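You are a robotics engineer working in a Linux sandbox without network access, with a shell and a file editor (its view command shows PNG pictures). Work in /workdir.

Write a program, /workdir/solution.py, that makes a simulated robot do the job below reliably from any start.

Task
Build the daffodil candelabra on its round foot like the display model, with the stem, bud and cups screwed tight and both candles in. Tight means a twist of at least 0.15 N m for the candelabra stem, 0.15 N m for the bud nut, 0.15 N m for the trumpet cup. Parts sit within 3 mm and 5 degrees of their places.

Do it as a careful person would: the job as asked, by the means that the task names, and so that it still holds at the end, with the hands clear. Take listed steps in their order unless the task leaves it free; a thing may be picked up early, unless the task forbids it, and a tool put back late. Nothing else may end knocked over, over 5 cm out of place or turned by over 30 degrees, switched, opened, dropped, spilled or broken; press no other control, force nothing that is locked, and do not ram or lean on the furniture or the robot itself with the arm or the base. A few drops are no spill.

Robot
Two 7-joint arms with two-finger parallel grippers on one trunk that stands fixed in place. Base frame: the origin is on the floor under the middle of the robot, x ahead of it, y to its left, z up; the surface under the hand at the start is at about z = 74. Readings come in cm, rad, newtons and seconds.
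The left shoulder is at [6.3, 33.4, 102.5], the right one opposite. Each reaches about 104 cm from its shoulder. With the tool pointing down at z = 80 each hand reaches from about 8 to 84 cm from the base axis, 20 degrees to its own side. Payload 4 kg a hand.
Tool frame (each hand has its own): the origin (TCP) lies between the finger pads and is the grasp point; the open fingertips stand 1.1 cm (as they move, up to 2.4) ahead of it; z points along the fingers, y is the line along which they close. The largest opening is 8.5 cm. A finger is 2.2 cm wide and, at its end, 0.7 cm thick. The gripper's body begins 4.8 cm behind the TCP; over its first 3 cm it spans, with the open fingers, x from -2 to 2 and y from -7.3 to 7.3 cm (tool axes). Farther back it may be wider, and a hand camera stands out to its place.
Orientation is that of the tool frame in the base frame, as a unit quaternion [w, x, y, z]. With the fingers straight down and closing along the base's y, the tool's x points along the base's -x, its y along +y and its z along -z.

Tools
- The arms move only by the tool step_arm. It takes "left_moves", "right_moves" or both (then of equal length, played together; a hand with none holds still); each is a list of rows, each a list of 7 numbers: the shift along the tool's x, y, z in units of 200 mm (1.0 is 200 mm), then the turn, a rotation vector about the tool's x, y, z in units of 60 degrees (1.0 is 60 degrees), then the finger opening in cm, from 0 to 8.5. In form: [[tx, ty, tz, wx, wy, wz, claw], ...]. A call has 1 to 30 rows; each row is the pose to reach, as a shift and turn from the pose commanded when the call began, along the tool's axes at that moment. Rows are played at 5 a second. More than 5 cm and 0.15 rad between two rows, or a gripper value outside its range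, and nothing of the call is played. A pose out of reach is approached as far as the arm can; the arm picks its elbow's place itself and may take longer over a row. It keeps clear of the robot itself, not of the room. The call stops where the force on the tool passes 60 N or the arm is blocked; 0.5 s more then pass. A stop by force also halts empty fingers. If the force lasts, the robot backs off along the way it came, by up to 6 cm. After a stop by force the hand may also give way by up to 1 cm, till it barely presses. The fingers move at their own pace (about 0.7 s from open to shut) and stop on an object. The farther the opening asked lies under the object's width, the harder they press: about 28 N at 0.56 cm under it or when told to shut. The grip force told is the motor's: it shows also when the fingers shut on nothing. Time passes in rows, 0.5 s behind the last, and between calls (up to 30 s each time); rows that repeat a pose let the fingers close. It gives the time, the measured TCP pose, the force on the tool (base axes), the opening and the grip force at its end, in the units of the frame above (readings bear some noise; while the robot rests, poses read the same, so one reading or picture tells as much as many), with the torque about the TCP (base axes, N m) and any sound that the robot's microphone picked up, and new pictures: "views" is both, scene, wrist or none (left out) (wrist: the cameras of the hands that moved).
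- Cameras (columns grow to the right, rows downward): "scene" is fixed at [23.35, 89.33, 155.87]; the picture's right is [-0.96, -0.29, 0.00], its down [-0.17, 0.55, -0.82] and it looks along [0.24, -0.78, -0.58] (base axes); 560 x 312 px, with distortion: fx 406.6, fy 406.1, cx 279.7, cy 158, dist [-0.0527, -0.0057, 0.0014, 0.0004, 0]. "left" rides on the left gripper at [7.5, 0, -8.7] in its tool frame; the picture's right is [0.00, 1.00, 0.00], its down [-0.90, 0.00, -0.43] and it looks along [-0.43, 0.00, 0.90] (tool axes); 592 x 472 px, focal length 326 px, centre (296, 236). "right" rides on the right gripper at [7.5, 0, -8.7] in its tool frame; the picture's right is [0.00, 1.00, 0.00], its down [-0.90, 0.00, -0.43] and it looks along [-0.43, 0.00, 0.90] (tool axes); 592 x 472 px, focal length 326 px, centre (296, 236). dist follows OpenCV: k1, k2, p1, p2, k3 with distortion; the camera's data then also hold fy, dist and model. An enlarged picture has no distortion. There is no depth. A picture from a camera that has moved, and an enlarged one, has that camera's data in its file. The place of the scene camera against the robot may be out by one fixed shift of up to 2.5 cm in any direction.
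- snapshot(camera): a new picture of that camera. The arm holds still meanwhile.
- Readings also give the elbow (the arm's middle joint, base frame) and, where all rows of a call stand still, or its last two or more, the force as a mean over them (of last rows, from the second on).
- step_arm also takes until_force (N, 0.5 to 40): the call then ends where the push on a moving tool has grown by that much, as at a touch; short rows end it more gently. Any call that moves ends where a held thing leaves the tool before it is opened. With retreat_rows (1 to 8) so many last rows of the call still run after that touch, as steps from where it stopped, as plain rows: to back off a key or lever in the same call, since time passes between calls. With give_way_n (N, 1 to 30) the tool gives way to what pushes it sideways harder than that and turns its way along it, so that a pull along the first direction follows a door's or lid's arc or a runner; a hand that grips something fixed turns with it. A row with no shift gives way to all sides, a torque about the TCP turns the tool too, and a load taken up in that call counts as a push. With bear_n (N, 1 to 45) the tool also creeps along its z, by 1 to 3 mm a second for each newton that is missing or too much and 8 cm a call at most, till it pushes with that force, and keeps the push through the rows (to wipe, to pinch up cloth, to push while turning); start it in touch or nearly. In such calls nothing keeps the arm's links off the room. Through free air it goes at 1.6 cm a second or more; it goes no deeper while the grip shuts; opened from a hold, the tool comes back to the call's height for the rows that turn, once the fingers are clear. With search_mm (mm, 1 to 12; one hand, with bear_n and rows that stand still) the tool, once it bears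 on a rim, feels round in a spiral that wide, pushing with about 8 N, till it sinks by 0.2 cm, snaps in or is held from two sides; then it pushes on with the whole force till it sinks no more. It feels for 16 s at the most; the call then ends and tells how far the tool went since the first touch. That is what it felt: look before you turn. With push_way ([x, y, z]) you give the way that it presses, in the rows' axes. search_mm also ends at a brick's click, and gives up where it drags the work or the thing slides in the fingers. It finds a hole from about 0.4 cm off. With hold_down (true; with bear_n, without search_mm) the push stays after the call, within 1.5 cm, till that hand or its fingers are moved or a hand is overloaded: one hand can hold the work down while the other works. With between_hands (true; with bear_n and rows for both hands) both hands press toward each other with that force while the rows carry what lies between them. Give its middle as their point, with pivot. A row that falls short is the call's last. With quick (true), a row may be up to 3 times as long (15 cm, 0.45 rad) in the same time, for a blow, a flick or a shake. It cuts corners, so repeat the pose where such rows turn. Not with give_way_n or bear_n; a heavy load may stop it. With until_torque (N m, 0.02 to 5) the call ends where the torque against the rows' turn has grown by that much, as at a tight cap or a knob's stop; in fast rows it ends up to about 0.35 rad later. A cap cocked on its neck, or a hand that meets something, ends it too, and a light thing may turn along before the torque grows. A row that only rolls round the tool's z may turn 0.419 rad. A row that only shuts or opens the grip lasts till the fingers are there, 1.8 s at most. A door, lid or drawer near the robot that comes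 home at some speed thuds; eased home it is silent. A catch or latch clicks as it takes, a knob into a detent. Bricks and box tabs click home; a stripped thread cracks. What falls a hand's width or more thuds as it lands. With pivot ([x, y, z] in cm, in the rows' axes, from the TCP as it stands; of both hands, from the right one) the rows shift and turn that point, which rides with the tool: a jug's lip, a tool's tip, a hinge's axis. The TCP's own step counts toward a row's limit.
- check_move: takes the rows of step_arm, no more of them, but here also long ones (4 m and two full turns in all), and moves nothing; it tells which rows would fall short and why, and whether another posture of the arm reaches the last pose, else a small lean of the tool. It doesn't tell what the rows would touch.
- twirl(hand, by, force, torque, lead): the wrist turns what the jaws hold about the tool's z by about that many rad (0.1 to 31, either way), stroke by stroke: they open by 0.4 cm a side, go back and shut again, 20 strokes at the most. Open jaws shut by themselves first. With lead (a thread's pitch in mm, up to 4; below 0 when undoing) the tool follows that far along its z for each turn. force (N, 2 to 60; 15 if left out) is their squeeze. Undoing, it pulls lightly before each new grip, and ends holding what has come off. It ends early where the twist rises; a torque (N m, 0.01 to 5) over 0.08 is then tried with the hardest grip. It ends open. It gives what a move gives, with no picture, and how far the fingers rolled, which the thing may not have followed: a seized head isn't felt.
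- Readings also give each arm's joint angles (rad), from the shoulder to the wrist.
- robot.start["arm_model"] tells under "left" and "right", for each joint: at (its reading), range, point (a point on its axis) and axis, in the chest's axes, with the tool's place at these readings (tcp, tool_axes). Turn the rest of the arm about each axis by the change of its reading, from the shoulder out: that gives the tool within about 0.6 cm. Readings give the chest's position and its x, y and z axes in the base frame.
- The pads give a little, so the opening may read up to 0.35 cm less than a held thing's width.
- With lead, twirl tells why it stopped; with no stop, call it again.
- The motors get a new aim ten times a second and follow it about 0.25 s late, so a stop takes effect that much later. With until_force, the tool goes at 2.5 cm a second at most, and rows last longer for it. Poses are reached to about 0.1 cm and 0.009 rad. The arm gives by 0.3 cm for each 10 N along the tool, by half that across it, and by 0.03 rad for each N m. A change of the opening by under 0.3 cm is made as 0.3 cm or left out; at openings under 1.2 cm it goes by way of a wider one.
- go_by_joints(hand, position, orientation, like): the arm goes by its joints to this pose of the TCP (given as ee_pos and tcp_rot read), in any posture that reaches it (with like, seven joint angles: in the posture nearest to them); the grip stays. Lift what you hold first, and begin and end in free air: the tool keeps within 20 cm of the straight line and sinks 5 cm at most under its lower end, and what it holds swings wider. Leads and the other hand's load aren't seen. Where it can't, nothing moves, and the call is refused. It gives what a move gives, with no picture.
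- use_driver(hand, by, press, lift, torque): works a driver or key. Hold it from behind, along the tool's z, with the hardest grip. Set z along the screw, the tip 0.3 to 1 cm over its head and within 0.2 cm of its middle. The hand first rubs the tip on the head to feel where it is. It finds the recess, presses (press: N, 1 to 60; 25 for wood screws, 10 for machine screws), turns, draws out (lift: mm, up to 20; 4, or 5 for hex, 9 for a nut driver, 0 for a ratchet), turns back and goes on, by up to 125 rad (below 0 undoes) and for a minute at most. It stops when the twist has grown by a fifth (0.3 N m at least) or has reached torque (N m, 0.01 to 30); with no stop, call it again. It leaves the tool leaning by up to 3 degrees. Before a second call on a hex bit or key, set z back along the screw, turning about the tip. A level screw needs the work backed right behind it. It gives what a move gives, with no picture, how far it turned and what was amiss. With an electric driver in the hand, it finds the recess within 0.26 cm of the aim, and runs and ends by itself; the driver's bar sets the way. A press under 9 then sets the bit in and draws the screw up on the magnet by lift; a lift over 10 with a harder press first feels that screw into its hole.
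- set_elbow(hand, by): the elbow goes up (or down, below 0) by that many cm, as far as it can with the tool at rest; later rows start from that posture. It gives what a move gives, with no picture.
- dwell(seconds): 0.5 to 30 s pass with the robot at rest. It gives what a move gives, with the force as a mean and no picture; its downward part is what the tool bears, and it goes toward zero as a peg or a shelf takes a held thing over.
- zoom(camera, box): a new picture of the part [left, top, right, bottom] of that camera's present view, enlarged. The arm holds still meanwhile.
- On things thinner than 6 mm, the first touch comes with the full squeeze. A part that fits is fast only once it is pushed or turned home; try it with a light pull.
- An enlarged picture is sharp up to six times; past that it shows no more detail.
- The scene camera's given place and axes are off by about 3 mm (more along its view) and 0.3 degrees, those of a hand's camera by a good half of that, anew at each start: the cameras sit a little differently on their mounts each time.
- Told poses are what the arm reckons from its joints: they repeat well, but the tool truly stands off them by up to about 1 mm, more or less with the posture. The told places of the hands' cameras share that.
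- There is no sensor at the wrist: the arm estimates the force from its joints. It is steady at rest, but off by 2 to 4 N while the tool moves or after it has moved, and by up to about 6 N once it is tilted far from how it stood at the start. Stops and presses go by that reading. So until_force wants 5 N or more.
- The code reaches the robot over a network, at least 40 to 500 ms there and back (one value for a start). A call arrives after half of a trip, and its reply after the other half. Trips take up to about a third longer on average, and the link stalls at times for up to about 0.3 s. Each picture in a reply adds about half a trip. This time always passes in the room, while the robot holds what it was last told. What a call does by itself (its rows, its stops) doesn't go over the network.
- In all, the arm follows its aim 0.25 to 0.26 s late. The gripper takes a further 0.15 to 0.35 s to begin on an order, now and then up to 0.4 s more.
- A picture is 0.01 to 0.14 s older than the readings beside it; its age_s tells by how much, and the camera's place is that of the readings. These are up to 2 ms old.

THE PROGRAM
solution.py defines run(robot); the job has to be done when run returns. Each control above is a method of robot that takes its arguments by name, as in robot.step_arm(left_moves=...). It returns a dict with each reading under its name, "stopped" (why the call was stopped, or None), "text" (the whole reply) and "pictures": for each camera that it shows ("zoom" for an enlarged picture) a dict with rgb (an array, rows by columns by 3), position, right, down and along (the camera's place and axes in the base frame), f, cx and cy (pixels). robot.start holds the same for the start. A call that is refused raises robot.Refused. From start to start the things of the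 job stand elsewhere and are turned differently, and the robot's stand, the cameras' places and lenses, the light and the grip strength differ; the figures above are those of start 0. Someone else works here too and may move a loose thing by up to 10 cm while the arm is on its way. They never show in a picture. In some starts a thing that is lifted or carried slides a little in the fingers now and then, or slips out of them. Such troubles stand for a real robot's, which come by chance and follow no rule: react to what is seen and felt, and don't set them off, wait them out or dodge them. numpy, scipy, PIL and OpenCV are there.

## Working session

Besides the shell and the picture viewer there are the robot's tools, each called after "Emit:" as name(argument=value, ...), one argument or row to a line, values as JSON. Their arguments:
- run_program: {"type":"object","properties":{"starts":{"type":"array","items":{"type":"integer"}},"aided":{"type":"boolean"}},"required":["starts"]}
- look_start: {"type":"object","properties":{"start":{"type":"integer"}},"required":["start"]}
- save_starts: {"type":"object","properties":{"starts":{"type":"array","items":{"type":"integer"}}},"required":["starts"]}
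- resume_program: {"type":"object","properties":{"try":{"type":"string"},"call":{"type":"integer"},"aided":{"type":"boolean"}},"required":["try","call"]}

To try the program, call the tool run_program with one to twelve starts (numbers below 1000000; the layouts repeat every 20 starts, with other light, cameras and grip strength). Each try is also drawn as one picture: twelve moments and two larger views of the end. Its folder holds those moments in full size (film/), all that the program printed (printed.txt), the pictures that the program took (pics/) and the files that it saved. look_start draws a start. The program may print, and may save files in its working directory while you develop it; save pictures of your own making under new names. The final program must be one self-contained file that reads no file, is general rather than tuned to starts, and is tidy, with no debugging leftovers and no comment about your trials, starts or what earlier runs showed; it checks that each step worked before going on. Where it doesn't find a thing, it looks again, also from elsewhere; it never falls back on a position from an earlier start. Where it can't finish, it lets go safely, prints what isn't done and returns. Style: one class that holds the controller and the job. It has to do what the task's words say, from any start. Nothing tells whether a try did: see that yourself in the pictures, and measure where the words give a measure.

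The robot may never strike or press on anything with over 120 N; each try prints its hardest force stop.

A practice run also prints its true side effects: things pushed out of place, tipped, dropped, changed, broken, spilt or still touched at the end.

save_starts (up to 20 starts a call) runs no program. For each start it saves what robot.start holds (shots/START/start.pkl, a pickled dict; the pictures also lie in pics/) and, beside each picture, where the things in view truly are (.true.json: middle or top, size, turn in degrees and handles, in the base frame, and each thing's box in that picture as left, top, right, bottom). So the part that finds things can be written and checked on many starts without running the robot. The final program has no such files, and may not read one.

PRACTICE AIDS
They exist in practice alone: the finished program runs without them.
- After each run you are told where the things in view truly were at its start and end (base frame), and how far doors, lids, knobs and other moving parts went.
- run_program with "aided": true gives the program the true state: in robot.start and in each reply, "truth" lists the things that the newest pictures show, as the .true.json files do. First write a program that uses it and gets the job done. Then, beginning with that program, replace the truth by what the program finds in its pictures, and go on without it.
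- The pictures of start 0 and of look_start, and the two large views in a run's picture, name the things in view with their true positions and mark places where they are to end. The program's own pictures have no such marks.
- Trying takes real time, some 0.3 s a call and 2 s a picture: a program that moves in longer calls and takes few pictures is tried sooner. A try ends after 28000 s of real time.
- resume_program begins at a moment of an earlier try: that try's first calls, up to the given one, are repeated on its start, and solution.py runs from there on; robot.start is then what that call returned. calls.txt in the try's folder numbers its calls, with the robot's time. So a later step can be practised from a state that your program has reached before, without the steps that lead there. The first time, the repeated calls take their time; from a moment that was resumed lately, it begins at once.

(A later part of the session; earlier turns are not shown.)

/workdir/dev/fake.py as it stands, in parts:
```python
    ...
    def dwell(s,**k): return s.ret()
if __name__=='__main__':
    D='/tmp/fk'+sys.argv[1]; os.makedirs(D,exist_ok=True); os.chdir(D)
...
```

Emit:
run_program(
  starts=[2,7,11,1],
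  aided=true,
)

```text
start 2: the program ran to its end; ended at 469 s after 248 calls; force stops 0; side effects: none; picture: runs/008_start2/film.png
truly, at the start (base frame, cm): candelabra foot middle [51.4, 13.4, 76.3], turned -180.0 degrees; leaf collar middle [63.1, 9.2, 76.1], turned 92.0 degrees; candelabra arm middle [46.7, 34.4, 78.6], turned -93.0 degrees; petal ring middle [44.4, -10.5, 77.0], turned -109.0 degrees; lilac candle middle [68.7, -3.1, 79.8], turned -96.0 degrees; petal ring middle [41.2, -19.5, 77.0], turned -109.0 degrees; lilac candle middle [68.0, -9.7, 79.8], turned -96.0 degrees; candelabra stem middle [37.6, 42.5, 80.8], turned -93.0 degrees; bud nut middle [40.1, -33.1, 75.3], turned 29.0 degrees; trumpet cup middle [36.2, 6.0, 75.9], turned 160.0 degrees; trumpet cup middle [51.0, -14.1, 77.3], turned -96.0 degrees; parts board middle [46.3, -18.6, 75.5], turned -109.0 degrees; parts board middle [42.2, 34.7, 76.4], turned -93.0 degrees; finished display model middle [79.2, 20.5, 92.1], turned -93.0 degrees; candle block middle [68.3, -6.4, 75.3], turned -96.0 degrees; display riser middle [79.2, 20.5, 76.5], turned -93.0 degrees
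truly, at the end (base frame, cm): candelabra foot middle [51.8, 13.4, 76.3], turned 168.0 degrees; leaf collar middle [51.9, 13.4, 78.5], turned 168.0 degrees; candelabra arm middle [51.9, 13.3, 87.1], turned 179.0 degrees; petal ring middle [44.4, -10.5, 77.0], turned -109.0 degrees; lilac candle middle [68.7, -3.1, 79.8], turned -96.0 degrees; petal ring middle [41.2, -19.5, 77.0], turned -109.0 degrees; lilac candle middle [68.0, -9.7, 79.8], turned -96.0 degrees; candelabra stem middle [51.8, 13.4, 83.2], turned -145.0 degrees; bud nut middle [56.4, 2.1, 75.2], turned -127.0 degrees; trumpet cup middle [36.2, 6.0, 75.9], turned 160.0 degrees; trumpet cup middle [51.0, -14.1, 77.3], turned -96.0 degrees; parts board middle [42.2, 34.7, 76.4], turned -93.0 degrees; finished display model middle [79.2, 20.5, 92.1], turned -93.0 degrees; candle block middle [68.3, -6.4, 75.3], turned -96.0 degrees; parts board middle [46.3, -18.6, 75.5], turned -109.0 degrees; display riser middle [79.2, 20.5, 76.5], turned -93.0 degrees
FAILED RuntimeError('not seated bud')

start 7: the program ran to its end; ended at 962 s after 525 calls; force stops 0; side effects: none; picture: runs/008_start7/film.png
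truly, at the start (base frame, cm): candelabra foot middle [45.0, -1.6, 76.3], turned -29.0 degrees; leaf collar middle [26.8, -11.6, 76.1], turned 19.0 degrees; candelabra arm middle [39.4, 20.5, 78.6], turned -105.0 degrees; petal ring middle [34.5, -22.0, 77.0], turned -90.0 degrees; lilac candle middle [60.4, -13.4, 79.8], turned -84.0 degrees; petal ring middle [34.5, -31.5, 77.0], turned -90.0 degrees; lilac candle middle [61.1, -19.9, 79.8], turned -84.0 degrees; candelabra stem middle [32.2, 30.1, 80.8], turned -105.0 degrees; bud nut middle [47.2, -31.2, 76.7], turned 151.0 degrees; trumpet cup middle [57.3, 3.1, 75.9], turned 11.0 degrees; trumpet cup middle [27.5, -20.2, 75.9], turned -4.0 degrees; finished display model middle [72.7, -4.4, 92.1], turned -90.0 degrees; parts board middle [35.1, 21.6, 76.4], turned -105.0 degrees; parts board middle [39.0, -29.0, 75.5], turned -90.0 degrees; display riser middle [72.7, -4.4, 76.5], turned -90.0 degrees; candle block middle [60.7, -16.6, 75.3], turned -84.0 degrees
truly, at the end (base frame, cm): candelabra foot middle [45.4, -1.6, 76.3], turned -46.0 degrees; leaf collar middle [45.4, -1.6, 78.5], turned -17.0 degrees; candelabra arm middle [45.4, -1.6, 87.1], turned -15.0 degrees; petal ring middle [53.1, -3.7, 88.7], turned -122.0 degrees; lilac candle middle [53.1, -3.6, 95.1], turned -103.0 degrees; petal ring middle [37.7, 0.6, 88.7], turned -136.0 degrees; lilac candle middle [37.7, 0.6, 95.1], turned -40.0 degrees; candelabra stem middle [45.4, -1.6, 83.2], turned 176.0 degrees; bud nut middle [45.4, -1.6, 89.8], turned 155.0 degrees; trumpet cup middle [53.1, -3.7, 90.7], turned -4.0 degrees; trumpet cup middle [37.7, 0.5, 90.7], turned 0.0 degrees; parts board middle [39.0, -29.0, 75.5], turned -90.0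 degrees; parts board middle [35.1, 21.6, 76.4], turned -105.0 degrees
done

start 11: the program ran to its end; ended at 589 s after 326 calls; force stops 0; side effects: none; picture: runs/008_start11/film.png
truly, at the start (base frame, cm): candelabra foot middle [34.7, 6.8, 76.3], turned -78.0 degrees; leaf collar middle [67.8, 6.3, 76.1], turned -69.0 degrees; candelabra arm middle [64.1, 22.9, 78.6], turned -76.0 degrees; petal ring middle [45.5, -19.6, 77.0], turned -88.0 degrees; lilac candle middle [70.3, -14.5, 79.8], turned -111.0 degrees; petal ring middle [45.8, -29.0, 77.0], turned -88.0 degrees; lilac candle middle [68.0, -20.7, 79.8], turned -111.0 degrees; candelabra stem middle [53.1, 27.9, 80.8], turned -76.0 degrees; bud nut middle [35.6, -17.2, 75.2], turned -107.0 degrees; trumpet cup middle [60.1, -8.8, 75.9], turned 94.0 degrees; trumpet cup middle [60.2, -1.1, 75.9], turned -20.0 degrees; parts board middle [50.2, -26.4, 75.5], turned -88.0 degrees; parts board middle [59.8, 21.8, 76.4], turned -76.0 degrees; candle block middle [69.1, -17.6, 75.3], turned -111.0 degrees; finished display model middle [82.8, -0.9, 92.1], turned -91.0 degrees
truly, at the end (base frame, cm): candelabra foot middle [34.5, 6.9, 76.3], turned -171.0 degrees; leaf collar middle [34.4, 6.9, 78.5], turned -93.0 degrees; candelabra arm middle [34.4, 6.8, 87.1], turned -70.0 degrees; petal ring middle [37.1, -0.7, 88.7], turned -120.0 degrees; lilac candle middle [70.3, -14.5, 79.8], turned -111.0 degrees; petal ring middle [31.8, 14.3, 88.7], turned -9.0 degrees; lilac candle middle [68.0, -20.7, 79.8], turned -111.0 degrees; candelabra stem middle [34.5, 6.9, 83.2], turned 134.0 degrees; bud nut middle [34.5, 6.9, 89.8], turned 4.0 degrees; trumpet cup middle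 [37.1, -0.7, 90.7], turned -61.0 degrees; trumpet cup middle [60.2, -1.1, 75.9], turned -20.0 degrees; parts board middle [59.8, 21.8, 76.4], turned -76.0 degrees; parts board middle [50.2, -26.4, 75.5], turned -88.0 degrees; candle block middle [69.1, -17.6, 75.3], turned -111.0 degrees; finished display model middle [82.8, -0.9, 92.1], turned -91.0 degrees; display riser middle [82.8, -0.9, 76.5], turned -91.0 degrees
FAILED RuntimeError('holder fell short')

start 1: the program ran to its end; ended at 1041 s after 514 calls; force stops 0; side effects: none; picture: runs/008_start1/film.png
truly, at the start (base frame, cm): candelabra foot middle [47.8, 6.0, 76.3], turned 81.0 degrees; leaf collar middle [24.9, 36.4, 76.1], turned 49.0 degrees; candelabra arm middle [50.7, 29.4, 78.6], turned -108.0 degrees; petal ring middle [31.3, -10.9, 77.0], turned -89.0 degrees; lilac candle middle [53.1, -6.1, 79.8], turned -76.0 degrees; petal ring middle [31.4, -20.4, 77.0], turned -89.0 degrees; lilac candle middle [54.7, -12.5, 79.8], turned -76.0 degrees; candelabra stem middle [43.9, 39.5, 80.8], turned -108.0 degrees; bud nut middle [52.8, -25.9, 75.2], turned -64.0 degrees; trumpet cup middle [39.1, -23.5, 77.3], turned 163.0 degrees; trumpet cup middle [29.6, 1.0, 75.9], turned 34.0 degrees; candle block middle [53.9, -9.3, 75.3], turned -76.0 degrees; finished display model middle [71.5, -0.1, 92.1], turned -109.0 degrees; parts board middle [35.9, -17.8, 75.5], turned -89.0 degrees; parts board middle [46.4, 30.8, 76.4], turned -108.0 degrees; display riser middle [71.5, -0.1, 76.5], turned -109.0 degrees
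truly, at the end (base frame, cm): candelabra foot middle [47.4, 5.4, 76.3], turned 70.0 degrees; leaf collar middle [47.3, 5.4, 78.5], turned -13.0 degrees; candelabra arm middle [47.3, 5.4, 87.1], turned 176.0 degrees; petal ring middle [39.4, 5.9, 88.7], turned -121.0 degrees; lilac candle middle [39.4, 5.9, 95.1], turned -70.0 degrees; petal ring middle [55.3, 4.8, 88.7], turned -4.0 degrees; lilac candle middle [55.3, 4.9, 95.1], turned -67.0 degrees; candelabra stem middle [47.4, 5.4, 83.2], turned 168.0 degrees; bud nut middle [47.4, 5.4, 89.8], turned -139.0 degrees; trumpet cup middle [39.3, 5.9, 90.7], turned 170.0 degrees; trumpet cup middle [55.3, 4.9, 90.7], turned -27.0 degrees; parts board middle [46.4, 30.8, 76.4], turned -108.0 degrees; parts board middle [35.9, -17.8, 75.5], turned -89.0 degrees
done
```

```bash
cd /workdir; sed -n '/hold plan/,/holder/p' runs/008_start7/log.txt | grep -v -E 'prehold|near|err|free|twirl start' | sed 's/ q3.*q7 [-0-9.]*//; s/in row.*torque grew.*/TQ/' | cut -c1-260 | head -90
```

```text
[108.9] hold plan left {'left': (4.2, (90, -70, 62)), 'right': (4.2, (90, 70, 62))}
[116.3]     [('foot', [45.0, -1.6, 76.3], -29.0, 0), ('llar', [45.0, -1.6, 78.5], 0.0, 0), ('stem', [45.0, -1.6, 83.6], -149.0, 0)] [45.0, -1.6, 83.6] -149.0
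[154.1]     [('foot', [45.1, -1.6, 76.3], -32.0, 0), ('llar', [45.1, -1.5, 78.5], -3.0, 0), ('stem', [45.1, -1.6, 83.2], -39.0, 0)] [45.1, -1.6, 83.2] -39.0
[154.1] CHECK {'stopped': None, 'text': 'every row is in reach', 'every row is in reach': '', 'pictures': {}}
[165.0] holding r p [46.9, -6.26, 77.0] F [-0.4, -7.3, 26.3] Tz 0.03 w 4.68 g 4.8 
[165.0]     [('foot', [45.1, -1.6, 76.3], -32.0, 0), ('llar', [45.1, -1.5, 78.5], -3.0, 0), ('stem', [45.1, -1.6, 83.2], -39.0, 0)] [45.1, -1.6, 83.2] -39.0
[170.8] stroke 1.57 18.54 T0 -0.05 l p [45.13, -1.44, 87.08] F [3.5, 3.0, -0.1] Tz -0.04 w 2.24 g 32.6 
[170.8]     [('foot', [45.1, -1.6, 76.3], -32.0, 0), ('llar', [45.1, -1.5, 78.5], -3.0, 0), ('stem', [45.1, -1.6, 83.2], -129.0, 0)] [45.1, -1.6, 83.2] -129.0
[172.7]   opened l p [45.09, -1.45, 87.1] F [1.1, 1.5, 0.2] Tz -0.04 w 3.25 g 0.1 
[181.0] stroke 1.56 20.11 T0 0.03 l p [45.08, -1.61, 87.1] F [3.0, 1.4, 0.5] Tz 0.38 w 2.24 g 32.6 
[181.0]     [('foot', [45.1, -1.6, 76.3], -33.0, 0), ('llar', [45.1, -1.5, 78.5], -4.0, 0), ('stem', [45.1, -1.6, 83.2], -161.0, 0)] [45.1, -1.6, 83.2] -161.0
[182.3]   opened l p [44.94, -1.54, 87.06] F [-0.1, -0.7, 1.3] Tz 0.14 w 3.25 g 0.0 
[191.4] stroke 1.57 21.67 T0 0.09 l p [45.12, -1.54, 87.04] F [4.8, 0.7, 0.6] Tz 0.26 w 2.24 g 33.0 
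[191.4]     [('foot', [45.1, -1.5, 76.3], -33.0, 0), ('llar', [45.1, -1.5, 78.5], -4.0, 0), ('stem', [45.1, -1.5, 83.2], -163.0, 0)] [45.1, -1.5, 83.2] -163.0
[193.7]   opened l p [45.09, -1.54, 87.07] F [2.1, 1.7, -0.2] Tz 0.08 w 3.25 g 0.1 
[203.9] stroke 1.56 23.24 T0 0.04 l p [45.08, -1.58, 87.0] F [4.3, 1.4, -1.8] Tz 0.29 w 2.24 g 32.6 
[203.9]     [('foot', [45.1, -1.5, 76.3], -33.0, 0), ('llar', [45.1, -1.5, 78.5], -4.0, 0), ('stem', [45.1, -1.5, 83.2], -164.0, 0)] [45.1, -1.5, 83.2] -164.0
[205.9]   opened l p [45.04, -1.59, 87.03] F [0.3, 1.9, -0.5] Tz 0.07 w 3.25 g 0.0 
[215.6] stroke 1.57 24.81 T0 0.11 l p [45.09, -1.56, 86.96] F [2.9, 0.0, 0.2] Tz 0.27 w 2.24 g 32.8 
[215.6]     [('foot', [45.1, -1.5, 76.3], -33.0, 0), ('llar', [45.1, -1.5, 78.5], -4.0, 0), ('stem', [45.1, -1.5, 83.2], -165.0, 0)] [45.1, -1.5, 83.2] -165.0
[217.1]   opened l p [45.0, -1.5, 86.99] F [0.1, 1.2, 0.8] Tz 0.03 w 3.25 g 0.1 
[227.1] stroke 1.57 26.38 T0 0.2 l p [45.11, -1.52, 86.97] F [4.1, 1.5, 0.9] Tz 0.2 w 2.24 g 32.3 
[227.1]     [('foot', [45.1, -1.5, 76.3], -33.0, 0), ('llar', [45.1, -1.5, 78.5], -4.0, 0), ('stem', [45.1, -1.5, 83.2], -166.0, 0)] [45.1, -1.5, 83.2] -166.0
[228.6]   opened l p [44.94, -1.56, 87.0] F [0.7, 0.7, 0.5] Tz -0.01 w 3.25 g 0.1 
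[238.8] stroke 1.56 27.94 T0 0.07 l p [45.09, -1.57, 86.91] F [3.6, 1.3, -0.1] Tz 0.33 w 2.24 g 32.7 
[238.8]     [('foot', [45.1, -1.5, 76.3], -33.0, 0), ('llar', [45.1, -1.5, 78.5], -4.0, 0), ('stem', [45.1, -1.5, 83.2], -166.0, 0)] [45.1, -1.5, 83.2] -166.0
[240.3]   opened l p [44.99, -1.5, 86.94] F [1.2, 1.6, -0.1] Tz 0.06 w 3.25 g 0.0 
[250.0] stroke 1.56 29.50 T0 0.11 l p [45.09, -1.58, 86.92] F [3.9, 2.0, 0.5] Tz 0.24 w 2.24 g 33.0 
[250.0]     [('foot', [45.1, -1.5, 76.3], -33.0, 0), ('llar', [45.1, -1.5, 78.5], -4.0, 0), ('stem', [45.1, -1.5, 83.2], -167.0, 0)] [45.1, -1.5, 83.2] -167.0
[251.5]   opened l p [44.99, -1.53, 86.92] F [-1.2, 1.1, 0.3] Tz 0.02 w 3.25 g 0.0 
[260.8] stroke 1.57 31.06 T0 0.14 l p [45.06, -1.64, 86.89] F [3.5, 0.6, 0.1] Tz 0.26 w 2.24 g 32.7 
[260.8]     [('foot', [45.1, -1.5, 76.3], -33.0, 0), ('llar', [45.1, -1.5, 78.5], -4.0, 0), ('stem', [45.1, -1.5, 83.2], -168.0, 0)] [45.1, -1.5, 83.2] -168.0
[262.3]   opened l p [44.95, -1.56, 86.9] F [-0.8, 0.0, 0.3] Tz 0.02 w 3.25 g 0.1 
[272.0] stroke 1.56 32.63 T0 0.19 l p [45.09, -1.61, 86.83] F [3.4, 1.2, 0.5] Tz 0.37 w 2.24 g 32.3 
[272.0]     [('foot', [45.1, -1.5, 76.3], -33.0, 0), ('llar', [45.1, -1.5, 78.5], -4.0, 0), ('stem', [45.1, -1.5, 83.2], -168.0, 0)] [45.1, -1.5, 83.2] -168.0
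[273.3]   opened l p [44.95, -1.57, 86.86] F [0.7, 0.8, -0.5] Tz 0.08 w 3.25 g 0.2 
[282.2] stroke 1.56 34.19 T0 0.26 l p [45.09, -1.58, 86.82] F [4.0, 0.8, 0.5] Tz 0.4 w 2.24 g 32.4 
[282.2]     [('foot', [45.1, -1.5, 76.3], -33.0, 0), ('llar', [45.2, -1.5, 78.5], -4.0, 0), ('stem', [45.1, -1.5, 83.2], -169.0, 0)] [45.1, -1.5, 83.2] -169.0
[283.7]   opened l p [44.96, -1.54, 86.85] F [1.6, 0.6, -0.2] Tz 0.1 w 3.25 g 0.0 
[294.0] stroke 1.53 35.72 T0 0.09 l p [45.09, -1.54, 86.78] F [1.2, 1.6, 0.9] Tz -0.03 w 2.24 g 32.5 TQ
[294.0]     [('foot', [45.1, -1.5, 76.3], -33.0, 0), ('llar', [45.1, -1.5, 78.5], -4.0, 0), ('stem', [45.1, -1.5, 83.2], -169.0, 0)] [45.1, -1.5, 83.2] -169.0
[295.5]   opened l p [45.11, -1.5, 86.8] F [-0.4, 0.7, 0.8] Tz 0.17 w 3.25 g 0.0 
[297.7] holder r p [46.84, -6.18, 76.97] F [-1.1, -5.3, 25.5] Tz 0.02 w 4.99 g 3.9 
[383.2] hold plan right {'left': (3.3, (150, -80, 56)), 'right': (3.3, (150, 80, 56))}
[393.3]     [('foot', [45.1, -1.5, 76.3], -33.0, 0), ('llar', [45.1, -1.5, 78.5], -4.0, 0), (' arm', [45.2, -1.5, 87.1], 0.0, 0), ('stem', [45.1, -1.5, 83.2], -169.0, 0)] [45.1, -1.5, 90.5] -171.0
[452.2]     [('foot', [45.2, -1.4, 76.3], -46.0, 0), ('llar', [45.3, -1.4, 78.5], -16.0, 0), (' arm', [45.3, -1.4, 87.1], -12.0, 0), ('stem', [45.2, -1.4, 83.2], 178.0, 0)] [45.2, -1.4, 90.0] 44.0
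[452.2] CHECK {'stopped': None, 'text': 'every row is in reach', 'every row is in reach': '', 'pictures': {}}
[462.6] holding l p [46.19, 3.21, 77.15] F [-0.5, 3.8, 25.3] Tz -0.02 w 4.76 g 5.7 
[462.6]     [('foot', [45.2, -1.4, 76.3], -46.0, 0), ('llar', [45.3, -1.4, 78.5], -16.0, 0), (' arm', [45.3, -1.4, 87.1], -12.0, 0), ('stem', [45.2, -1.4, 83.2], 178.0, 0)] [45.2, -1.4, 90.0] 44.0
[470.3] stroke 2.62 30.27 T0 0.1 r p [45.28, -1.48, 91.27] F [5.7, 0.2, -1.8] Tz 0.01 w 2.6 g 32.9 
[470.3]     [('foot', [45.2, -1.4, 76.3], -46.0, 0), ('llar', [45.3, -1.4, 78.5], -16.0, 0), (' arm', [45.3, -1.4, 87.0], -12.0, 0), ('stem', [45.2, -1.4, 83.2], 178.0, 0)] [45.2, -1.4, 89.9] -106.0
[471.8]   opened r p [45.1, -1.51, 91.29] F [2.5, -2.1, -1.8] Tz 0.1 w 3.56 g 0.1 
[482.1] stroke 2.62 32.89 T0 0.12 r p [45.24, -1.5, 91.2] F [3.3, 0.7, 0.0] Tz 0.26 w 2.55 g 32.7 
[482.1]     [('foot', [45.2, -1.4, 76.3], -46.0, 0), ('llar', [45.3, -1.4, 78.5], -16.0, 0), (' arm', [45.3, -1.4, 87.0], -12.0, 0), ('stem', [45.2, -1.4, 83.2], 178.0, 0)] [45.2, -1.4, 89.9] 104.0
[483.8]   opened r p [45.14, -1.48, 91.22] F [1.4, -1.3, 0.3] Tz 0.05 w 3.51 g 0.0 
[494.2] stroke 2.62 35.50 T0 0.28 r p [45.24, -1.45, 91.15] F [3.1, 2.1, 1.2] Tz 0.06 w 2.6 g 32.4 
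[494.2]     [('foot', [45.2, -1.4, 76.3], -46.0, 0), ('llar', [45.3, -1.4, 78.5], -16.0, 0), (' arm', [45.3, -1.4, 87.0], -12.0, 0), ('stem', [45.2, -1.4, 83.2], 178.0, 0)] [45.2, -1.4, 89.8] -46.0
[496.2]   opened r p [45.21, -1.44, 91.17] F [0.2, -0.5, 0.9] Tz 0.14 w 3.56 g 0.0 
[506.6] stroke 2.61 38.12 T0 0.17 r p [45.27, -1.5, 91.14] F [3.1, -1.0, 2.1] Tz 0.26 w 2.6 g 33.1 
[506.6]     [('foot', [45.2, -1.4, 76.3], -46.0, 0), ('llar', [45.3, -1.4, 78.5], -16.0, 0), (' arm', [45.3, -1.4, 87.0], -12.0, 0), ('stem', [45.2, -1.4, 83.2], 178.0, 0)] [45.2, -1.4, 89.8] 165.0
[508.4]   opened r p [45.24, -1.5, 91.16] F [-0.2, -2.1, 0.9] Tz 0.09 w 3.56 g 0.1 
[514.0] stroke 0.11 38.23 T0 0.05 r p [45.18, -1.37, 91.11] F [2.8, 0.2, 0.4] Tz -0.14 w 2.6 g 32.9 TQ
[514.0]     [('foot', [45.2, -1.4, 76.3], -46.0, 0), ('llar', [45.3, -1.4, 78.5], -17.0, 0), (' arm', [45.3, -1.4, 87.0], -12.0, 0), ('stem', [45.2, -1.4, 83.2], 178.0, 0)] [45.2, -1.4, 89.8] 160.0
[515.5]   opened r p [45.16, -1.4, 91.13] F [1.9, -0.9, 0.0] Tz 0.05 w 3.56 g 0.1 
[520.9] stroke 0.52 38.75 T0 0.24 r p [45.2, -1.39, 91.11] F [1.8, -0.6, -0.8] Tz -0.12 w 2.6 g 32.7 TQ
[520.9]     [('foot', [45.2, -1.4, 76.3], -46.0, 0), ('llar', [45.3, -1.4, 78.5], -17.0, 0), (' arm', [45.3, -1.4, 87.0], -13.0, 0), ('stem', [45.2, -1.4, 83.2], 178.0, 0)] [45.2, -1.4, 89.8] 156.0
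[522.3]   opened r p [45.17, -1.39, 91.13] F [1.4, -1.1, -0.8] Tz 0.18 w 3.56 g 0.1 
[523.5] holder l p [46.19, 3.21, 77.13] F [0.3, 4.9, 25.1] Tz 0.01 w 4.76 g 4.3 
[637.4] hold plan right {'left': (3.2, (150, -90, 44)), 'right': (3.1, (150, 90, 50))}
[642.7]     [('foot', [45.2, -1.5, 76.3], -46.0, 0), ('llar', [45.3, -1.5, 78.5], -17.0, 0), (' arm', [45.3, -1.4, 87.1], -13.0, 0), ('ring', [53.0, -3.3, 88.7], -120.0, 0), ('stem', [45.2, -1.5, 83.2], 178.0, 0)] [53.1, -3.2, 91.0] 27.0
[677.5]     [('foot', [45.2, -1.5, 76.3], -46.0, 0), ('llar', [45.3, -1.4, 78.5], -17.0, 0), (' arm', [45.3, -1.4, 87.1], -13.0, 0), ('ring', [53.0, -3.3, 88.7], -120.0, 0), ('stem', [45.2, -1.5, 83.2], 178.0, 0)] [53.1, -3.2, 90.7] -154.0
[677.5] CHECK {'stopped': None, 'text': 'every row is in reach', 'every row is in reach': '', 'pictures': {}}
[686.8] holding l p [45.22, 2.93, 77.26] F [-3.2, 4.4, 24.8] Tz 0.03 w 4.89 g 10.2 
[686.8]     [('foot', [45.2, -1.5, 76.3], -46.0, 0), ('llar', [45.3, -1.5, 78.5], -17.0, 0), (' arm', [45.3, -1.4, 87.1], -13.0, 0), ('ring', [53.0, -3.3, 88.7], -120.0, 0), ('stem', [45.2, -1.5, 83.2], 178.0, 0)] [53.1, -3.2, 90.7] -155.0
[695.6] stroke 2.61 18.33 T0 0.03 r p [53.09, -3.28, 92.98] F [4.9, -3.0, 1.3] Tz 0.06 w 3.35 g 32.9 
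[695.6]     [('foot', [45.2, -1.5, 76.3], -46.0, 0), ('llar', [45.3, -1.5, 78.5], -17.0, 0), (' arm', [45.3, -1.4, 87.1], -13.0, 0), ('ring', [53.0, -3.3, 88.7], -120.0, 0), ('stem', [45.2, -1.5, 83.2], 178.0, 0)] [53.0, -3.2, 90.7] 56.0
[697.1]   opened r p [52.95, -3.21, 92.9] F [1.0, -1.6, 0.3] Tz 0.21 w 4.32 g 0.0 
[706.2] stroke 0.82 19.15 T0 0.03 r p [53.09, -3.3, 92.97] F [3.1, -0.5, 0.0] Tz -0.08 w 3.35 g 33.0 TQ
[706.2]     [('foot', [45.2, -1.5, 76.3], -46.0, 0), ('llar', [45.3, -1.5, 78.5], -17.0, 0), (' arm', [45.3, -1.5, 87.1], -14.0, 0), ('ring', [53.0, -3.4, 88.7], -121.0, 0), ('stem', [45.2, -1.5, 83.2], 177.0, 0)] [53.0, -3.4, 90.7] 8.0
[707.7]   opened r p [53.06, -3.28, 92.99] F [1.4, -1.0, -0.3] Tz 0.08 w 4.32 g 0.1 
[720.1] stroke 2.61 21.77 T0 0.36 r p [53.11, -3.51, 92.85] F [0.5, -5.8, -0.7] Tz 0.31 w 3.2 g 32.8 
[720.1]     [('foot', [45.3, -1.5, 76.4], -46.0, 0), ('llar', [45.4, -1.5, 78.5], -17.0, 0), (' arm', [45.4, -1.4, 87.1], -15.0, 0), ('ring', [53.0, -3.6, 88.7], -122.0, 0), ('stem', [45.3, -1.5, 83.2], 176.0, 0)] [53.1, -3.5, 90.7] -4.0
[722.0]   opened r p [53.09, -3.54, 92.86] F [1.4, -0.8, -0.6] Tz 0.11 w 4.29 g 0.1 
[728.0] stroke 0.11 21.88 T0 0.02 r p [53.04, -3.31, 92.88] F [0.1, 0.7, 0.1] Tz -0.22 w 3.2 g 33.0 TQ
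[728.0]     [('foot', [45.3, -1.5, 76.3], -46.0, 0), ('llar', [45.4, -1.5, 78.5], -17.0, 0), (' arm', [45.4, -1.5, 87.1], -15.0, 0), ('ring', [53.1, -3.6, 88.7], -122.0, 0), ('stem', [45.3, -1.5, 83.2], 177.0, 0)] [53.1, -3.5, 90.7] -3.0
[729.5]   opened r p [53.04, -3.32, 92.93] F [1.8, -1.5, 0.0] Tz 0.07 w 4.29 g 0.0 
[733.0] stroke 0.14 22.02 T0 -0.01 r p [53.02, -3.3, 92.89] F [2.2, 0.6, 0.1] Tz -0.16 w 3.2 g 33.4 TQ
[733.0]     [('foot', [45.3, -1.5, 76.3], -46.0, 0), ('llar', [45.4, -1.5, 78.5], -17.0, 0), (' arm', [45.4, -1.5, 87.1], -15.0, 0), ('ring', [53.0, -3.6, 88.7], -122.0, 0), ('stem', [45.3, -1.5, 83.2], 176.0, 0)] [53.1, -3.6, 90.7] -4.0
[734.5]   opened r p [52.99, -3.29, 92.91] F [2.4, 0.4, 0.1] Tz 0.04 w 4.29 g 0.1 
[735.4] holder l p [45.36, 2.88, 77.25] F [0.0, 2.0, 24.9] Tz 0.12 w 4.84 g 5.9 
```

```bash
cd /workdir; F='s/ q3.*q7 [-0-9.]*//; s/in row.*torque grew.*/TQ/'; sed -n '/pick bud/,/hold plan/p' runs/008_start2/log.txt | sed "$F" | cut -c1-200;  sed -n '/pick bud/,$p' runs/008_start2/log.txt | grep -E '^\S+     \[' | head -3 | cut -c1-260; echo; grep -E '^\S+     \[|hold plan|stroke|CHECK|prehold|SEAT' runs/008_start11/log.txt | sed "$F" | sed "s/('llar[^)]*)//" | cut -c1-230 | head -70
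```

```text
[224.1] pick bud right 126.0 49.0
[231.8] at grip r p [40.74, -33.89, 76.89] F [0.1, 2.4, 4.3] Tz 0.22 w 4.41 g 0.1 
[233.4] gripped r p [40.73, -33.94, 76.88] F [1.1, 1.6, 4.3] Tz 0.27 w 2.61 g 41.7 
[235.3] lifted r p [40.75, -33.95, 80.45] F [0.4, 2.2, 3.2] Tz -0.05 w 0.0 g 30.7 in row 5 (right hand): the held thing left the tool; the comma
[235.3] LOST bud stopped in row 5 (right hand): the held thing left the tool; the commanded pose is now the measured one : [[1.0, 0.0, 0.0], [0.0, 1.0, 0.0], [0.0, 0.0, 1.0]]
stopped in row 5 (right hand): the held thing left the tool; the commanded pose is now the measured one
[239.8] after loss {'name': 'bud nut', 'centre': [40.0, -32.8, 75.3], 'size': [2.6, 2.6, 4.2], 'yaw': 29.0, 'tilt': 85, 'foot_top_z': [73.6, 77.0]}
[246.1] located bud ([40.0, -32.8, 75.3], 29.0, 85)
[246.1] pick bud right 143.0 50.0
[253.6] at grip r p [40.9, -33.46, 76.91] F [2.0, 2.1, 4.2] Tz 0.42 w 3.65 g 0.0 
[254.9] gripped r p [40.86, -33.49, 76.89] F [0.8, 1.7, 3.9] Tz 0.33 w 2.61 g 41.6 
[256.5] lifted r p [40.83, -33.48, 80.39] F [-0.3, 1.6, 2.6] Tz -0.05 w 2.61 g 41.6 
[264.2] located stem ([51.7, 13.5, 83.2], -144.0, 0)
[266.8] in hand off [ 0.06 -0.07 -0.1 ] tilt 5 yaw 85.0
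[268.1] hover r p [51.35, 11.97, 92.16] F [-0.3, 1.4, 2.7] Tz 0.14 w 2.61 g 41.7 
[270.4] settled r p [51.42, 12.05, 92.2] F [0.1, 2.9, 1.2] Tz 0.04 w 2.61 g 41.9 
[270.4]   err [0.05 0.   0.01]
[272.1] in r p [51.34, 11.98, 92.04] F [0.8, 2.2, 2.8] Tz 0.23 w 2.61 g 41.6 in row 5 (right hand): the force on the tool changed by as muc
[272.1]   height over seat 0.9
[273.3] released {'name': 'bud nut', 'centre': [52.4, 12.8, 90.5], 'size': [2.6, 2.6, 4.2], 'yaw': 81.0, 'tilt': 22, 'foot_top_z': [87.9, 93.2]}
[273.3] hold plan right {'left': (2.7, (150, -90, 56)), 'right': (2.9, (150, 80, 56))}
[280.4]     [('foot', [51.7, 13.5, 76.3], 169.0, 0), ('llar', [51.7, 13.5, 78.5], 169.0, 0), (' arm', [51.7, 13.5, 87.1], 180.0, 0), ('stem', [51.7, 13.5, 83.2], -144.0, 0)] [56.4, 2.1, 75.2] -127.0
[344.6]     [('foot', [51.7, 13.5, 76.3], 169.0, 0), ('llar', [51.7, 13.5, 78.5], 169.0, 0), (' arm', [51.7, 13.5, 87.1], 180.0, 0), ('stem', [51.7, 13.5, 83.2], -144.0, 0)] [56.4, 2.1, 75.2] -127.0
[354.6]     [('foot', [51.7, 13.5, 76.3], 169.0, 0), ('llar', [51.7, 13.5, 78.5], 169.0, 0), (' arm', [51.7, 13.5, 87.1], 180.0, 0), ('stem', [51.7, 13.5, 83.2], -144.0, 0)] [56.4, 2.1, 75.2] -127.0

[62.3] SEAT ERR collar [0.  0.  0.2]
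[91.2] hold plan left {'left': (4.5, (90, -30, 62)), 'right': (4.7, (90, 20, 62))}
[97.0]     [('foot', [34.7, 6.8, 76.3], -78.0, 0), , ('stem', [34.7, 6.8, 83.6], -118.0, 0)] [34.7, 6.8, 83.6] -118.0
[133.6]     [('foot', [34.4, 6.6, 76.3], -104.0, 0), , ('stem', [34.4, 6.6, 83.2], -11.0, 0)] [34.4, 6.6, 83.2] -11.0
[133.6] CHECK {'stopped': None, 'text': 'every row is in reach', 'every row is in reach': '', 'pictures': {}}
[141.9] prehold r p [42.04, 2.08, 80.89] F [3.1, 1.5, 0.2] Tz 0.66 w 5.04 g 0.0 
[145.6]     [('foot', [34.4, 6.6, 76.3], -104.0, 0), , ('stem', [34.4, 6.6, 83.2], -11.0, 0)] [34.4, 6.6, 83.2] -11.0
[150.9] stroke 1.57 18.55 T0 -0.07 l p [34.54, 6.37, 87.01] F [-4.3, -6.8, -1.2] Tz 0.0 w 2.24 g 36.1 
[150.9]     [('foot', [34.4, 6.7, 76.3], -104.0, 0), , ('stem', [34.4, 6.7, 83.2], -102.0, 0)] [34.4, 6.7, 83.2] -102.0
[158.9] stroke 0.97 19.52 T0 -0.07 l p [34.63, 6.5, 86.95] F [-1.0, 0.9, -0.1] Tz -0.29 w 2.17 g 35.4 TQ
[158.9]     [('foot', [34.4, 6.7, 76.3], -104.0, 0), , ('stem', [34.4, 6.7, 83.2], -156.0, 0)] [34.4, 6.7, 83.2] -156.0
[165.7] stroke 0.45 19.97 T0 -0.13 l p [34.63, 6.66, 86.96] F [-0.8, 1.7, 0.4] Tz -0.28 w 2.24 g 35.5 TQ
[165.7]     [('foot', [34.4, 6.7, 76.3], -104.0, 0), , ('stem', [34.4, 6.7, 83.2], -157.0, 0)] [34.4, 6.7, 83.2] -157.0
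[183.3] SEAT ERR stem [-0.3  -0.1   0.05]
[218.2] SEAT ERR arm [ 0.    0.   -0.05]
[263.4] hold plan left {'left': (3.9, (150, -30, 62)), 'right': (4.2, (150, 30, 62))}
[273.1]     [('foot', [34.4, 6.7, 76.3], -104.0, 0), , (' arm', [34.3, 6.7, 87.1], 0.0, 0), ('stem', [34.4, 6.7, 83.2], -157.0, 0)] [34.4, 6.7, 90.5] 90.0
[330.7]     [('foot', [34.4, 6.8, 76.3], -172.0, 0), , (' arm', [34.3, 6.7, 87.1], -69.0, 0), ('stem', [34.4, 6.8, 83.2], 135.0, 0)] [34.4, 6.8, 90.0] 7.0
[330.7] CHECK {'stopped': None, 'text': 'every row is in reach', 'every row is in reach': '', 'pictures': {}}
[339.0] prehold r p [42.01, 2.48, 80.78] F [2.3, -0.9, 0.1] Tz 0.16 w 5.0 g 0.0 
[342.6]     [('foot', [34.4, 6.8, 76.3], -172.0, 0), , (' arm', [34.3, 6.7, 87.1], -69.0, 0), ('stem', [34.4, 6.8, 83.2], 135.0, 0)] [34.4, 6.8, 90.0] 7.0
[350.9] stroke 2.62 30.27 T0 -0.17 l p [34.4, 6.79, 91.25] F [-3.4, 4.0, 1.7] Tz -0.09 w 2.59 g 35.7 
[350.9]     [('foot', [34.4, 6.8, 76.3], -172.0, 0), , (' arm', [34.3, 6.7, 87.1], -69.0, 0), ('stem', [34.4, 6.8, 83.2], 135.0, 0)] [34.4, 6.8, 90.0] -143.0
[362.7] stroke 2.62 32.89 T0 -0.07 l p [34.42, 6.83, 91.17] F [-3.2, 5.4, 0.5] Tz -0.13 w 2.59 g 35.9 
[362.7]     [('foot', [34.4, 6.8, 76.3], -171.0, 0), , (' arm', [34.4, 6.8, 87.1], -69.0, 0), ('stem', [34.4, 6.8, 83.2], 135.0, 0)] [34.4, 6.8, 89.9] 67.0
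[374.4] stroke 2.62 35.51 T0 -0.1 l p [34.46, 6.87, 91.14] F [-1.1, 5.8, 0.2] Tz 0.04 w 2.59 g 35.1 
[374.4]     [('foot', [34.4, 6.8, 76.4], -171.0, 0), , (' arm', [34.4, 6.8, 87.1], -69.0, 0), ('stem', [34.4, 6.8, 83.2], 135.0, 0)] [34.4, 6.8, 89.9] -82.0
[386.7] stroke 2.62 38.13 T0 -0.11 l p [34.45, 6.89, 91.06] F [-0.9, 5.9, 1.5] Tz -0.09 w 2.59 g 35.6 
[386.7]     [('foot', [34.4, 6.9, 76.4], -171.0, 0), , (' arm', [34.4, 6.8, 87.1], -69.0, 0), ('stem', [34.4, 6.9, 83.2], 135.0, 0)] [34.4, 6.8, 89.8] 128.0
[400.8] stroke 2.18 40.31 T0 -0.19 l p [34.41, 6.87, 91.06] F [0.4, 2.0, -0.2] Tz -0.11 w 2.59 g 35.7 TQ
[400.8]     [('foot', [34.4, 6.9, 76.3], -171.0, 0), , (' arm', [34.4, 6.8, 87.1], -69.0, 0), ('stem', [34.4, 6.9, 83.2], 135.0, 0)] [34.4, 6.9, 89.8] 6.0
[407.4] stroke 0.15 40.46 T0 -0.08 l p [34.43, 6.88, 91.03] F [0.2, 2.3, 0.5] Tz -0.41 w 2.59 g 35.6 TQ
[407.4]     [('foot', [34.4, 6.9, 76.3], -171.0, 0), , (' arm', [34.4, 6.8, 87.1], -71.0, 0), ('stem', [34.4, 6.9, 83.2], 134.0, 0)] [34.4, 6.9, 89.8] 3.0
[425.2] SEAT ERR bud [ 0.   0.2 -0.1]
[472.0] SEAT ERR petals [-0.04  0.02 -0.05]
[508.4] SEAT ERR petals [ 0.04 -0.02 -0.05]
[539.5] hold plan right {'left': (4.9, (80, -30, 62)), 'right': (3.7, (150, 0, 50))}
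[544.7]     [('foot', [34.4, 6.9, 76.3], -171.0, 0), , (' arm', [34.4, 6.9, 87.1], -70.0, 0), ('ring', [37.1, -0.6, 88.7], -120.0, 0), ('stem', [34.4, 6.9, 83.2], 134.0, 0)] [37.2, -0.7, 91.0] 127.0
[579.1]     [('foot', [34.5, 6.9, 76.3], -171.0, 0), , (' arm', [34.4, 6.8, 87.1], -70.0, 0), ('ring', [37.1, -0.7, 88.7], -120.0, 0), ('stem', [34.5, 6.9, 83.2], 134.0, 0)] [37.1, -0.7, 90.7] -61.0
[579.1] CHECK {'stopped': None, 'text': 'left hand would fall short: row 15, 16, 17 (row 15: joint 1 at its end (1 is at the shoulder); short by 1.1 cm and 2.304 rad; another posture of the arm reaches the last pose)', 'left hand 
[588.8] prehold l p [42.32, 8.81, 82.23] F [1.2, 1.7, 0.1] Tz 0.18 w 5.04 g 0.0 
```

```bash
cd /workdir; cat > dev/pk.py <<'E'
import pickle,glob,os,cv2,numpy as np
from types import SimpleNamespace
def load(p):
    d=pickle.load(open(p,'rb')); d['rgb']=cv2.imdecode(d['rgb'],1); d['path']=p; return SimpleNamespace(**d)
def montage(ims,names,out,cols=4,w=400):
    t=[]
    for im,n in zip(ims,names):
        im=cv2.resize(im[...,::-1],(w,int(w*im.shape[0]/im.shape[1])),interpolation=cv2.INTER_AREA).copy(); cv2.putText(im,n,(3,14),0,.45,(0,0,255),1); t.append(im)
    while len(t)%cols: t.append(t[0]*0)
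    cv2.imwrite(out,np.vstack([np.hstack(t[i:i+cols]) for i in range(0,len(t),cols)]))
if __name__=='__main__':
    import sys
    fs=[f for a in sys.argv[3:] for f in sorted(glob.glob(a))]
    montage([load(f).rgb for f in fs],[f.split('/')[-2][4:]+' '+os.path.basename(f)[1:-4] for f in fs],'/workdir/view/m.png',int(sys.argv[1]),int(sys.argv[2]))
E
ls runs/008_start7/*.pkl | xargs -n1 basename | tr '\n' ' '; python3 dev/pk.py 5 380 'runs/008_start7/v00[5-9]*' 'runs/008_start7/v01*' 'runs/008_start7/v02[0-9]*'
```

```text
v001_survey.pkl v002_survey.pkl v003_finger.pkl v004_finger.pkl v005_survey.pkl v006_survey.pkl v007_finger.pkl v008_finger.pkl v009_loc_foot.pkl v010_loc_foot.pkl v011_loc_foot.pkl v012_loc_collar.pkl v013_loc_collar.pkl v014_loc_collar.pkl v015_target_foot.pkl v016_target_foot.pkl v017_held_collar.pkl v018_hover_collar.pkl v019_released_collar.pkl v020_done_collar.pkl v021_done_collar.pkl v022_loc_stem.pkl v023_loc_stem.pkl v024_loc_stem.pkl v025_target_foot.pkl v026_target_foot.pkl v027_held_stem.pkl v028_hover_stem.pkl v029_released_stem.pkl v030_done_stem.pkl v031_done_stem.pkl v032_loc_arm.pkl v033_loc_arm.pkl v034_loc_arm.pkl v035_target_stem.pkl v036_target_stem.pkl v037_held_arm.pkl v038_hover_arm.pkl v039_released_arm.pkl v040_done_arm.pkl v041_done_arm.pkl v042_loc_bud.pkl v043_loc_bud.pkl v044_loc_bud.pkl v045_target_stem.pkl v046_target_stem.pkl v047_held_bud.pkl v048_hover_bud.pkl v049_released_bud.pkl v050_done_bud.pkl v051_done_bud.pkl v052_loc_petals.pkl v053_loc_petals.pkl v054_loc_petals.pkl v055_target_arm.pkl v056_target_arm.pkl v057_held_petals.pkl v058_hover_petals.pkl v059_released_petals.pkl v060_done_petals.pkl v061_done_petals.pkl v062_loc_petals.pkl v063_loc_petals.pkl v064_loc_petals.pkl v065_target_arm.pkl v066_target_arm.pkl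 v067_held_petals.pkl v068_hover_petals.pkl v069_released_petals.pkl v070_done_petals.pkl v071_done_petals.pkl v072_loc_cup.pkl v073_loc_cup.pkl v074_loc_cup.pkl v075_target_arm.pkl v076_target_arm.pkl v077_held_cup.pkl v078_hover_cup.pkl v079_released_cup.pkl v080_done_cup.pkl v081_done_cup.pkl v082_loc_cup.pkl v083_loc_cup.pkl v084_loc_cup.pkl v085_target_arm.pkl v086_target_arm.pkl v087_held_cup.pkl v088_hover_cup.pkl v089_released_cup.pkl v090_done_cup.pkl v091_done_cup.pkl v092_loc_candle.pkl v093_loc_candle.pkl v094_loc_candle.pkl v095_target_cup.pkl v096_target_cup.pkl v097_held_candle.pkl v098_hover_candle.pkl v099_released_candle.pkl v100_done_candle.pkl v101_done_candle.pkl v102_loc_candle.pkl v103_loc_candle.pkl v104_loc_candle.pkl v105_target_cup.pkl v106_target_cup.pkl v107_held_candle.pkl v108_hover_candle.pkl v109_released_candle.pkl v110_done_candle.pkl v111_done_candle.pkl 
```

View /workdir/view/m.png

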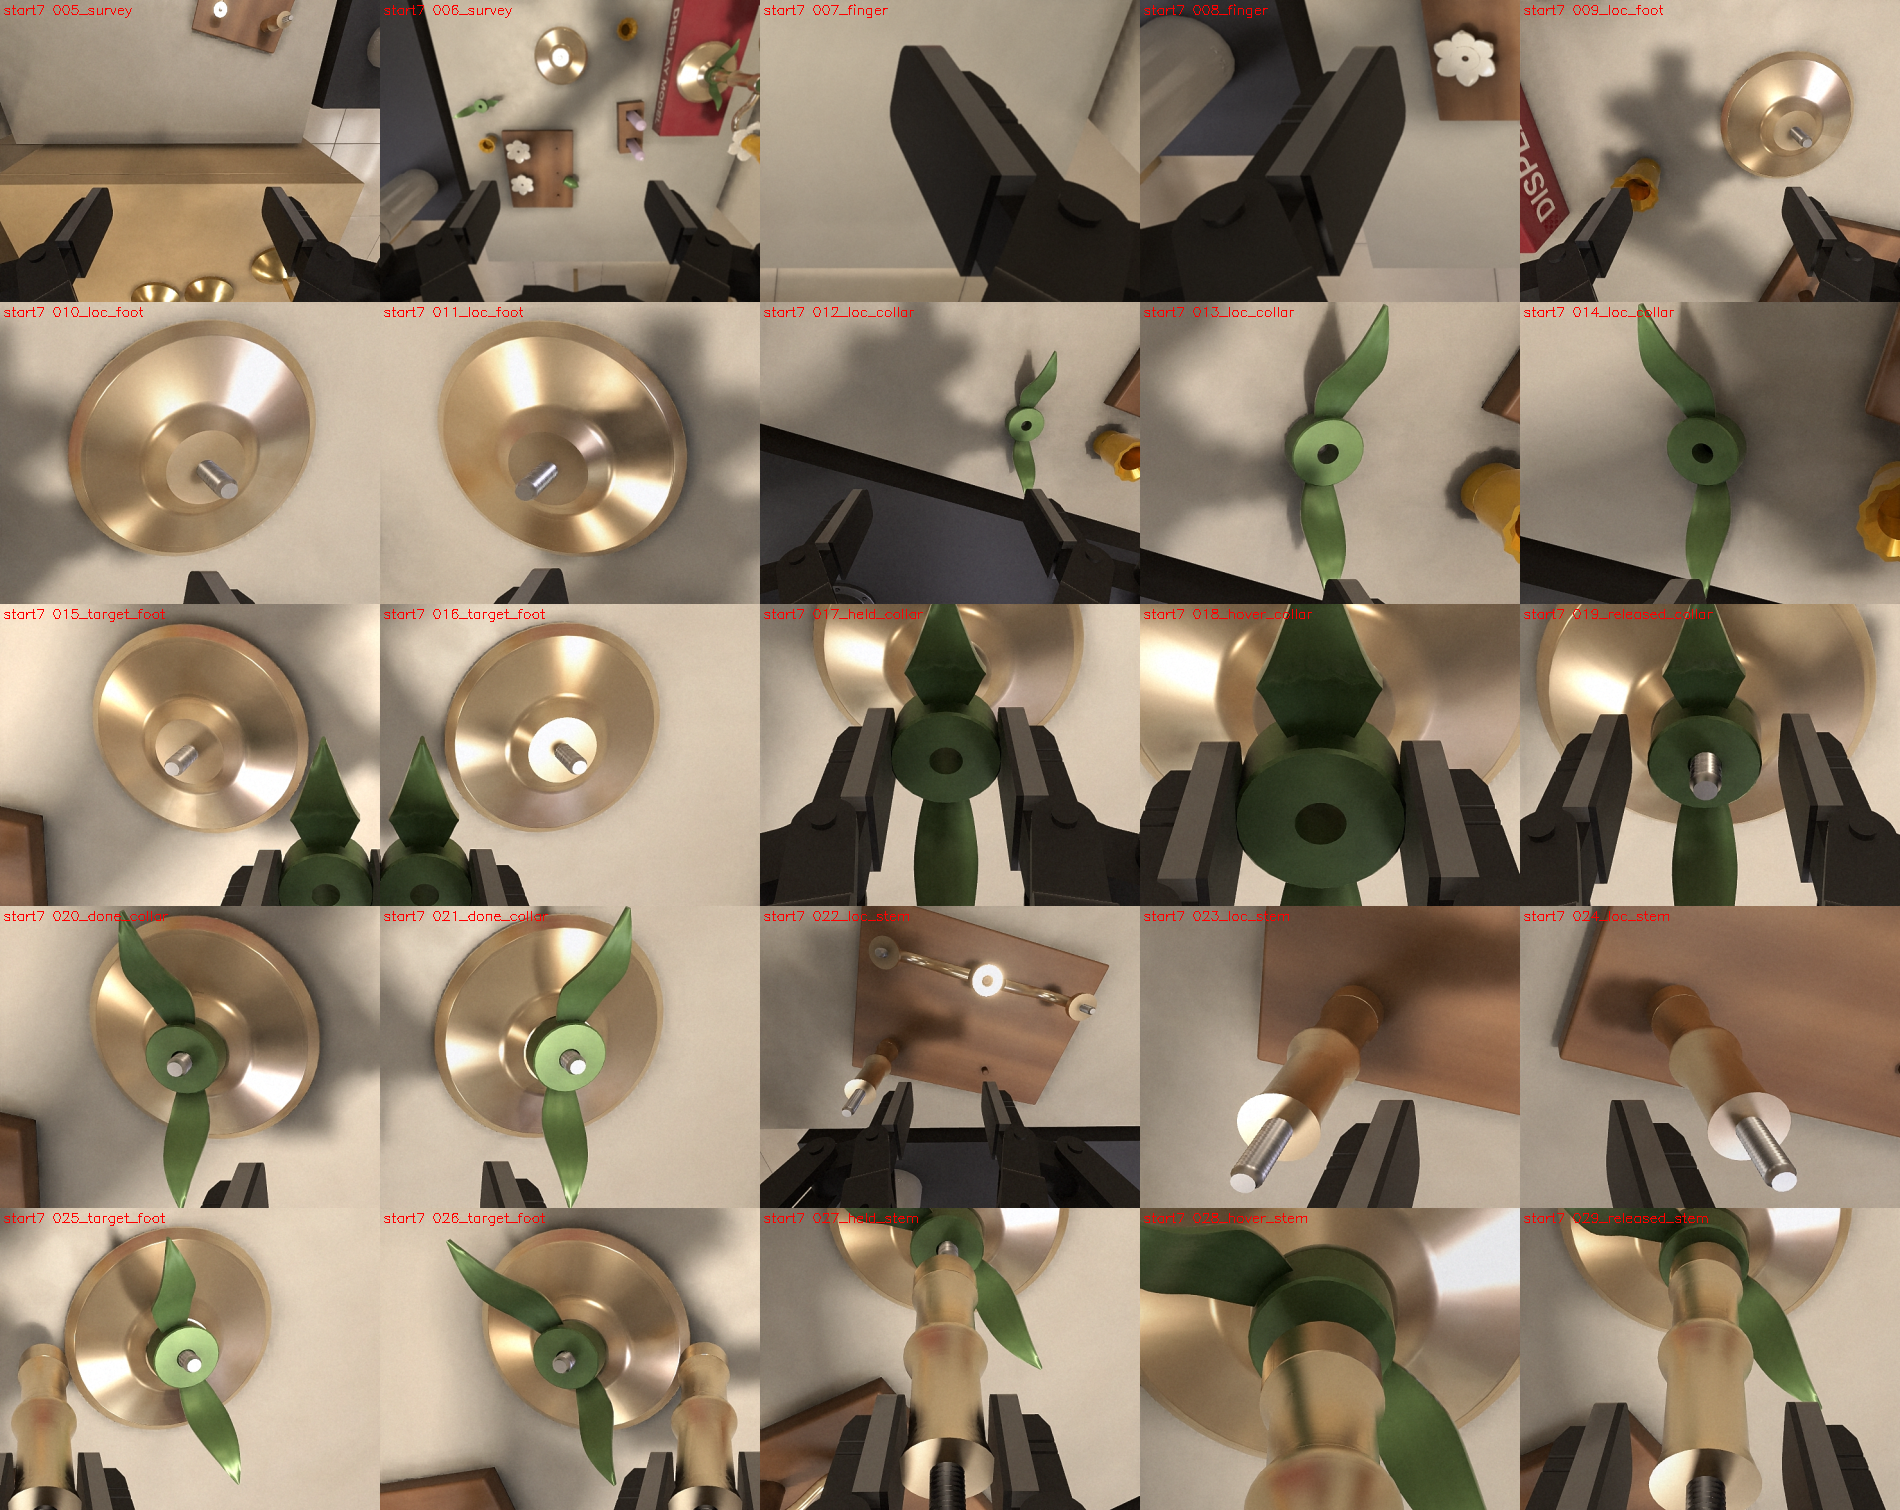

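```bash
cd /workdir; python3 dev/pk.py 6 330 'runs/008_start7/v03[0-9]*' 'runs/008_start7/v04*' 'runs/008_start7/v05[0-9]*' 'runs/008_start7/v060*' 'runs/008_start7/v07[3-9]*' 'runs/008_start7/v080*' 'runs/008_start7/v09[3-9]*' 'runs/008_start7/v10[01]*'
```

```text
(no output)
```

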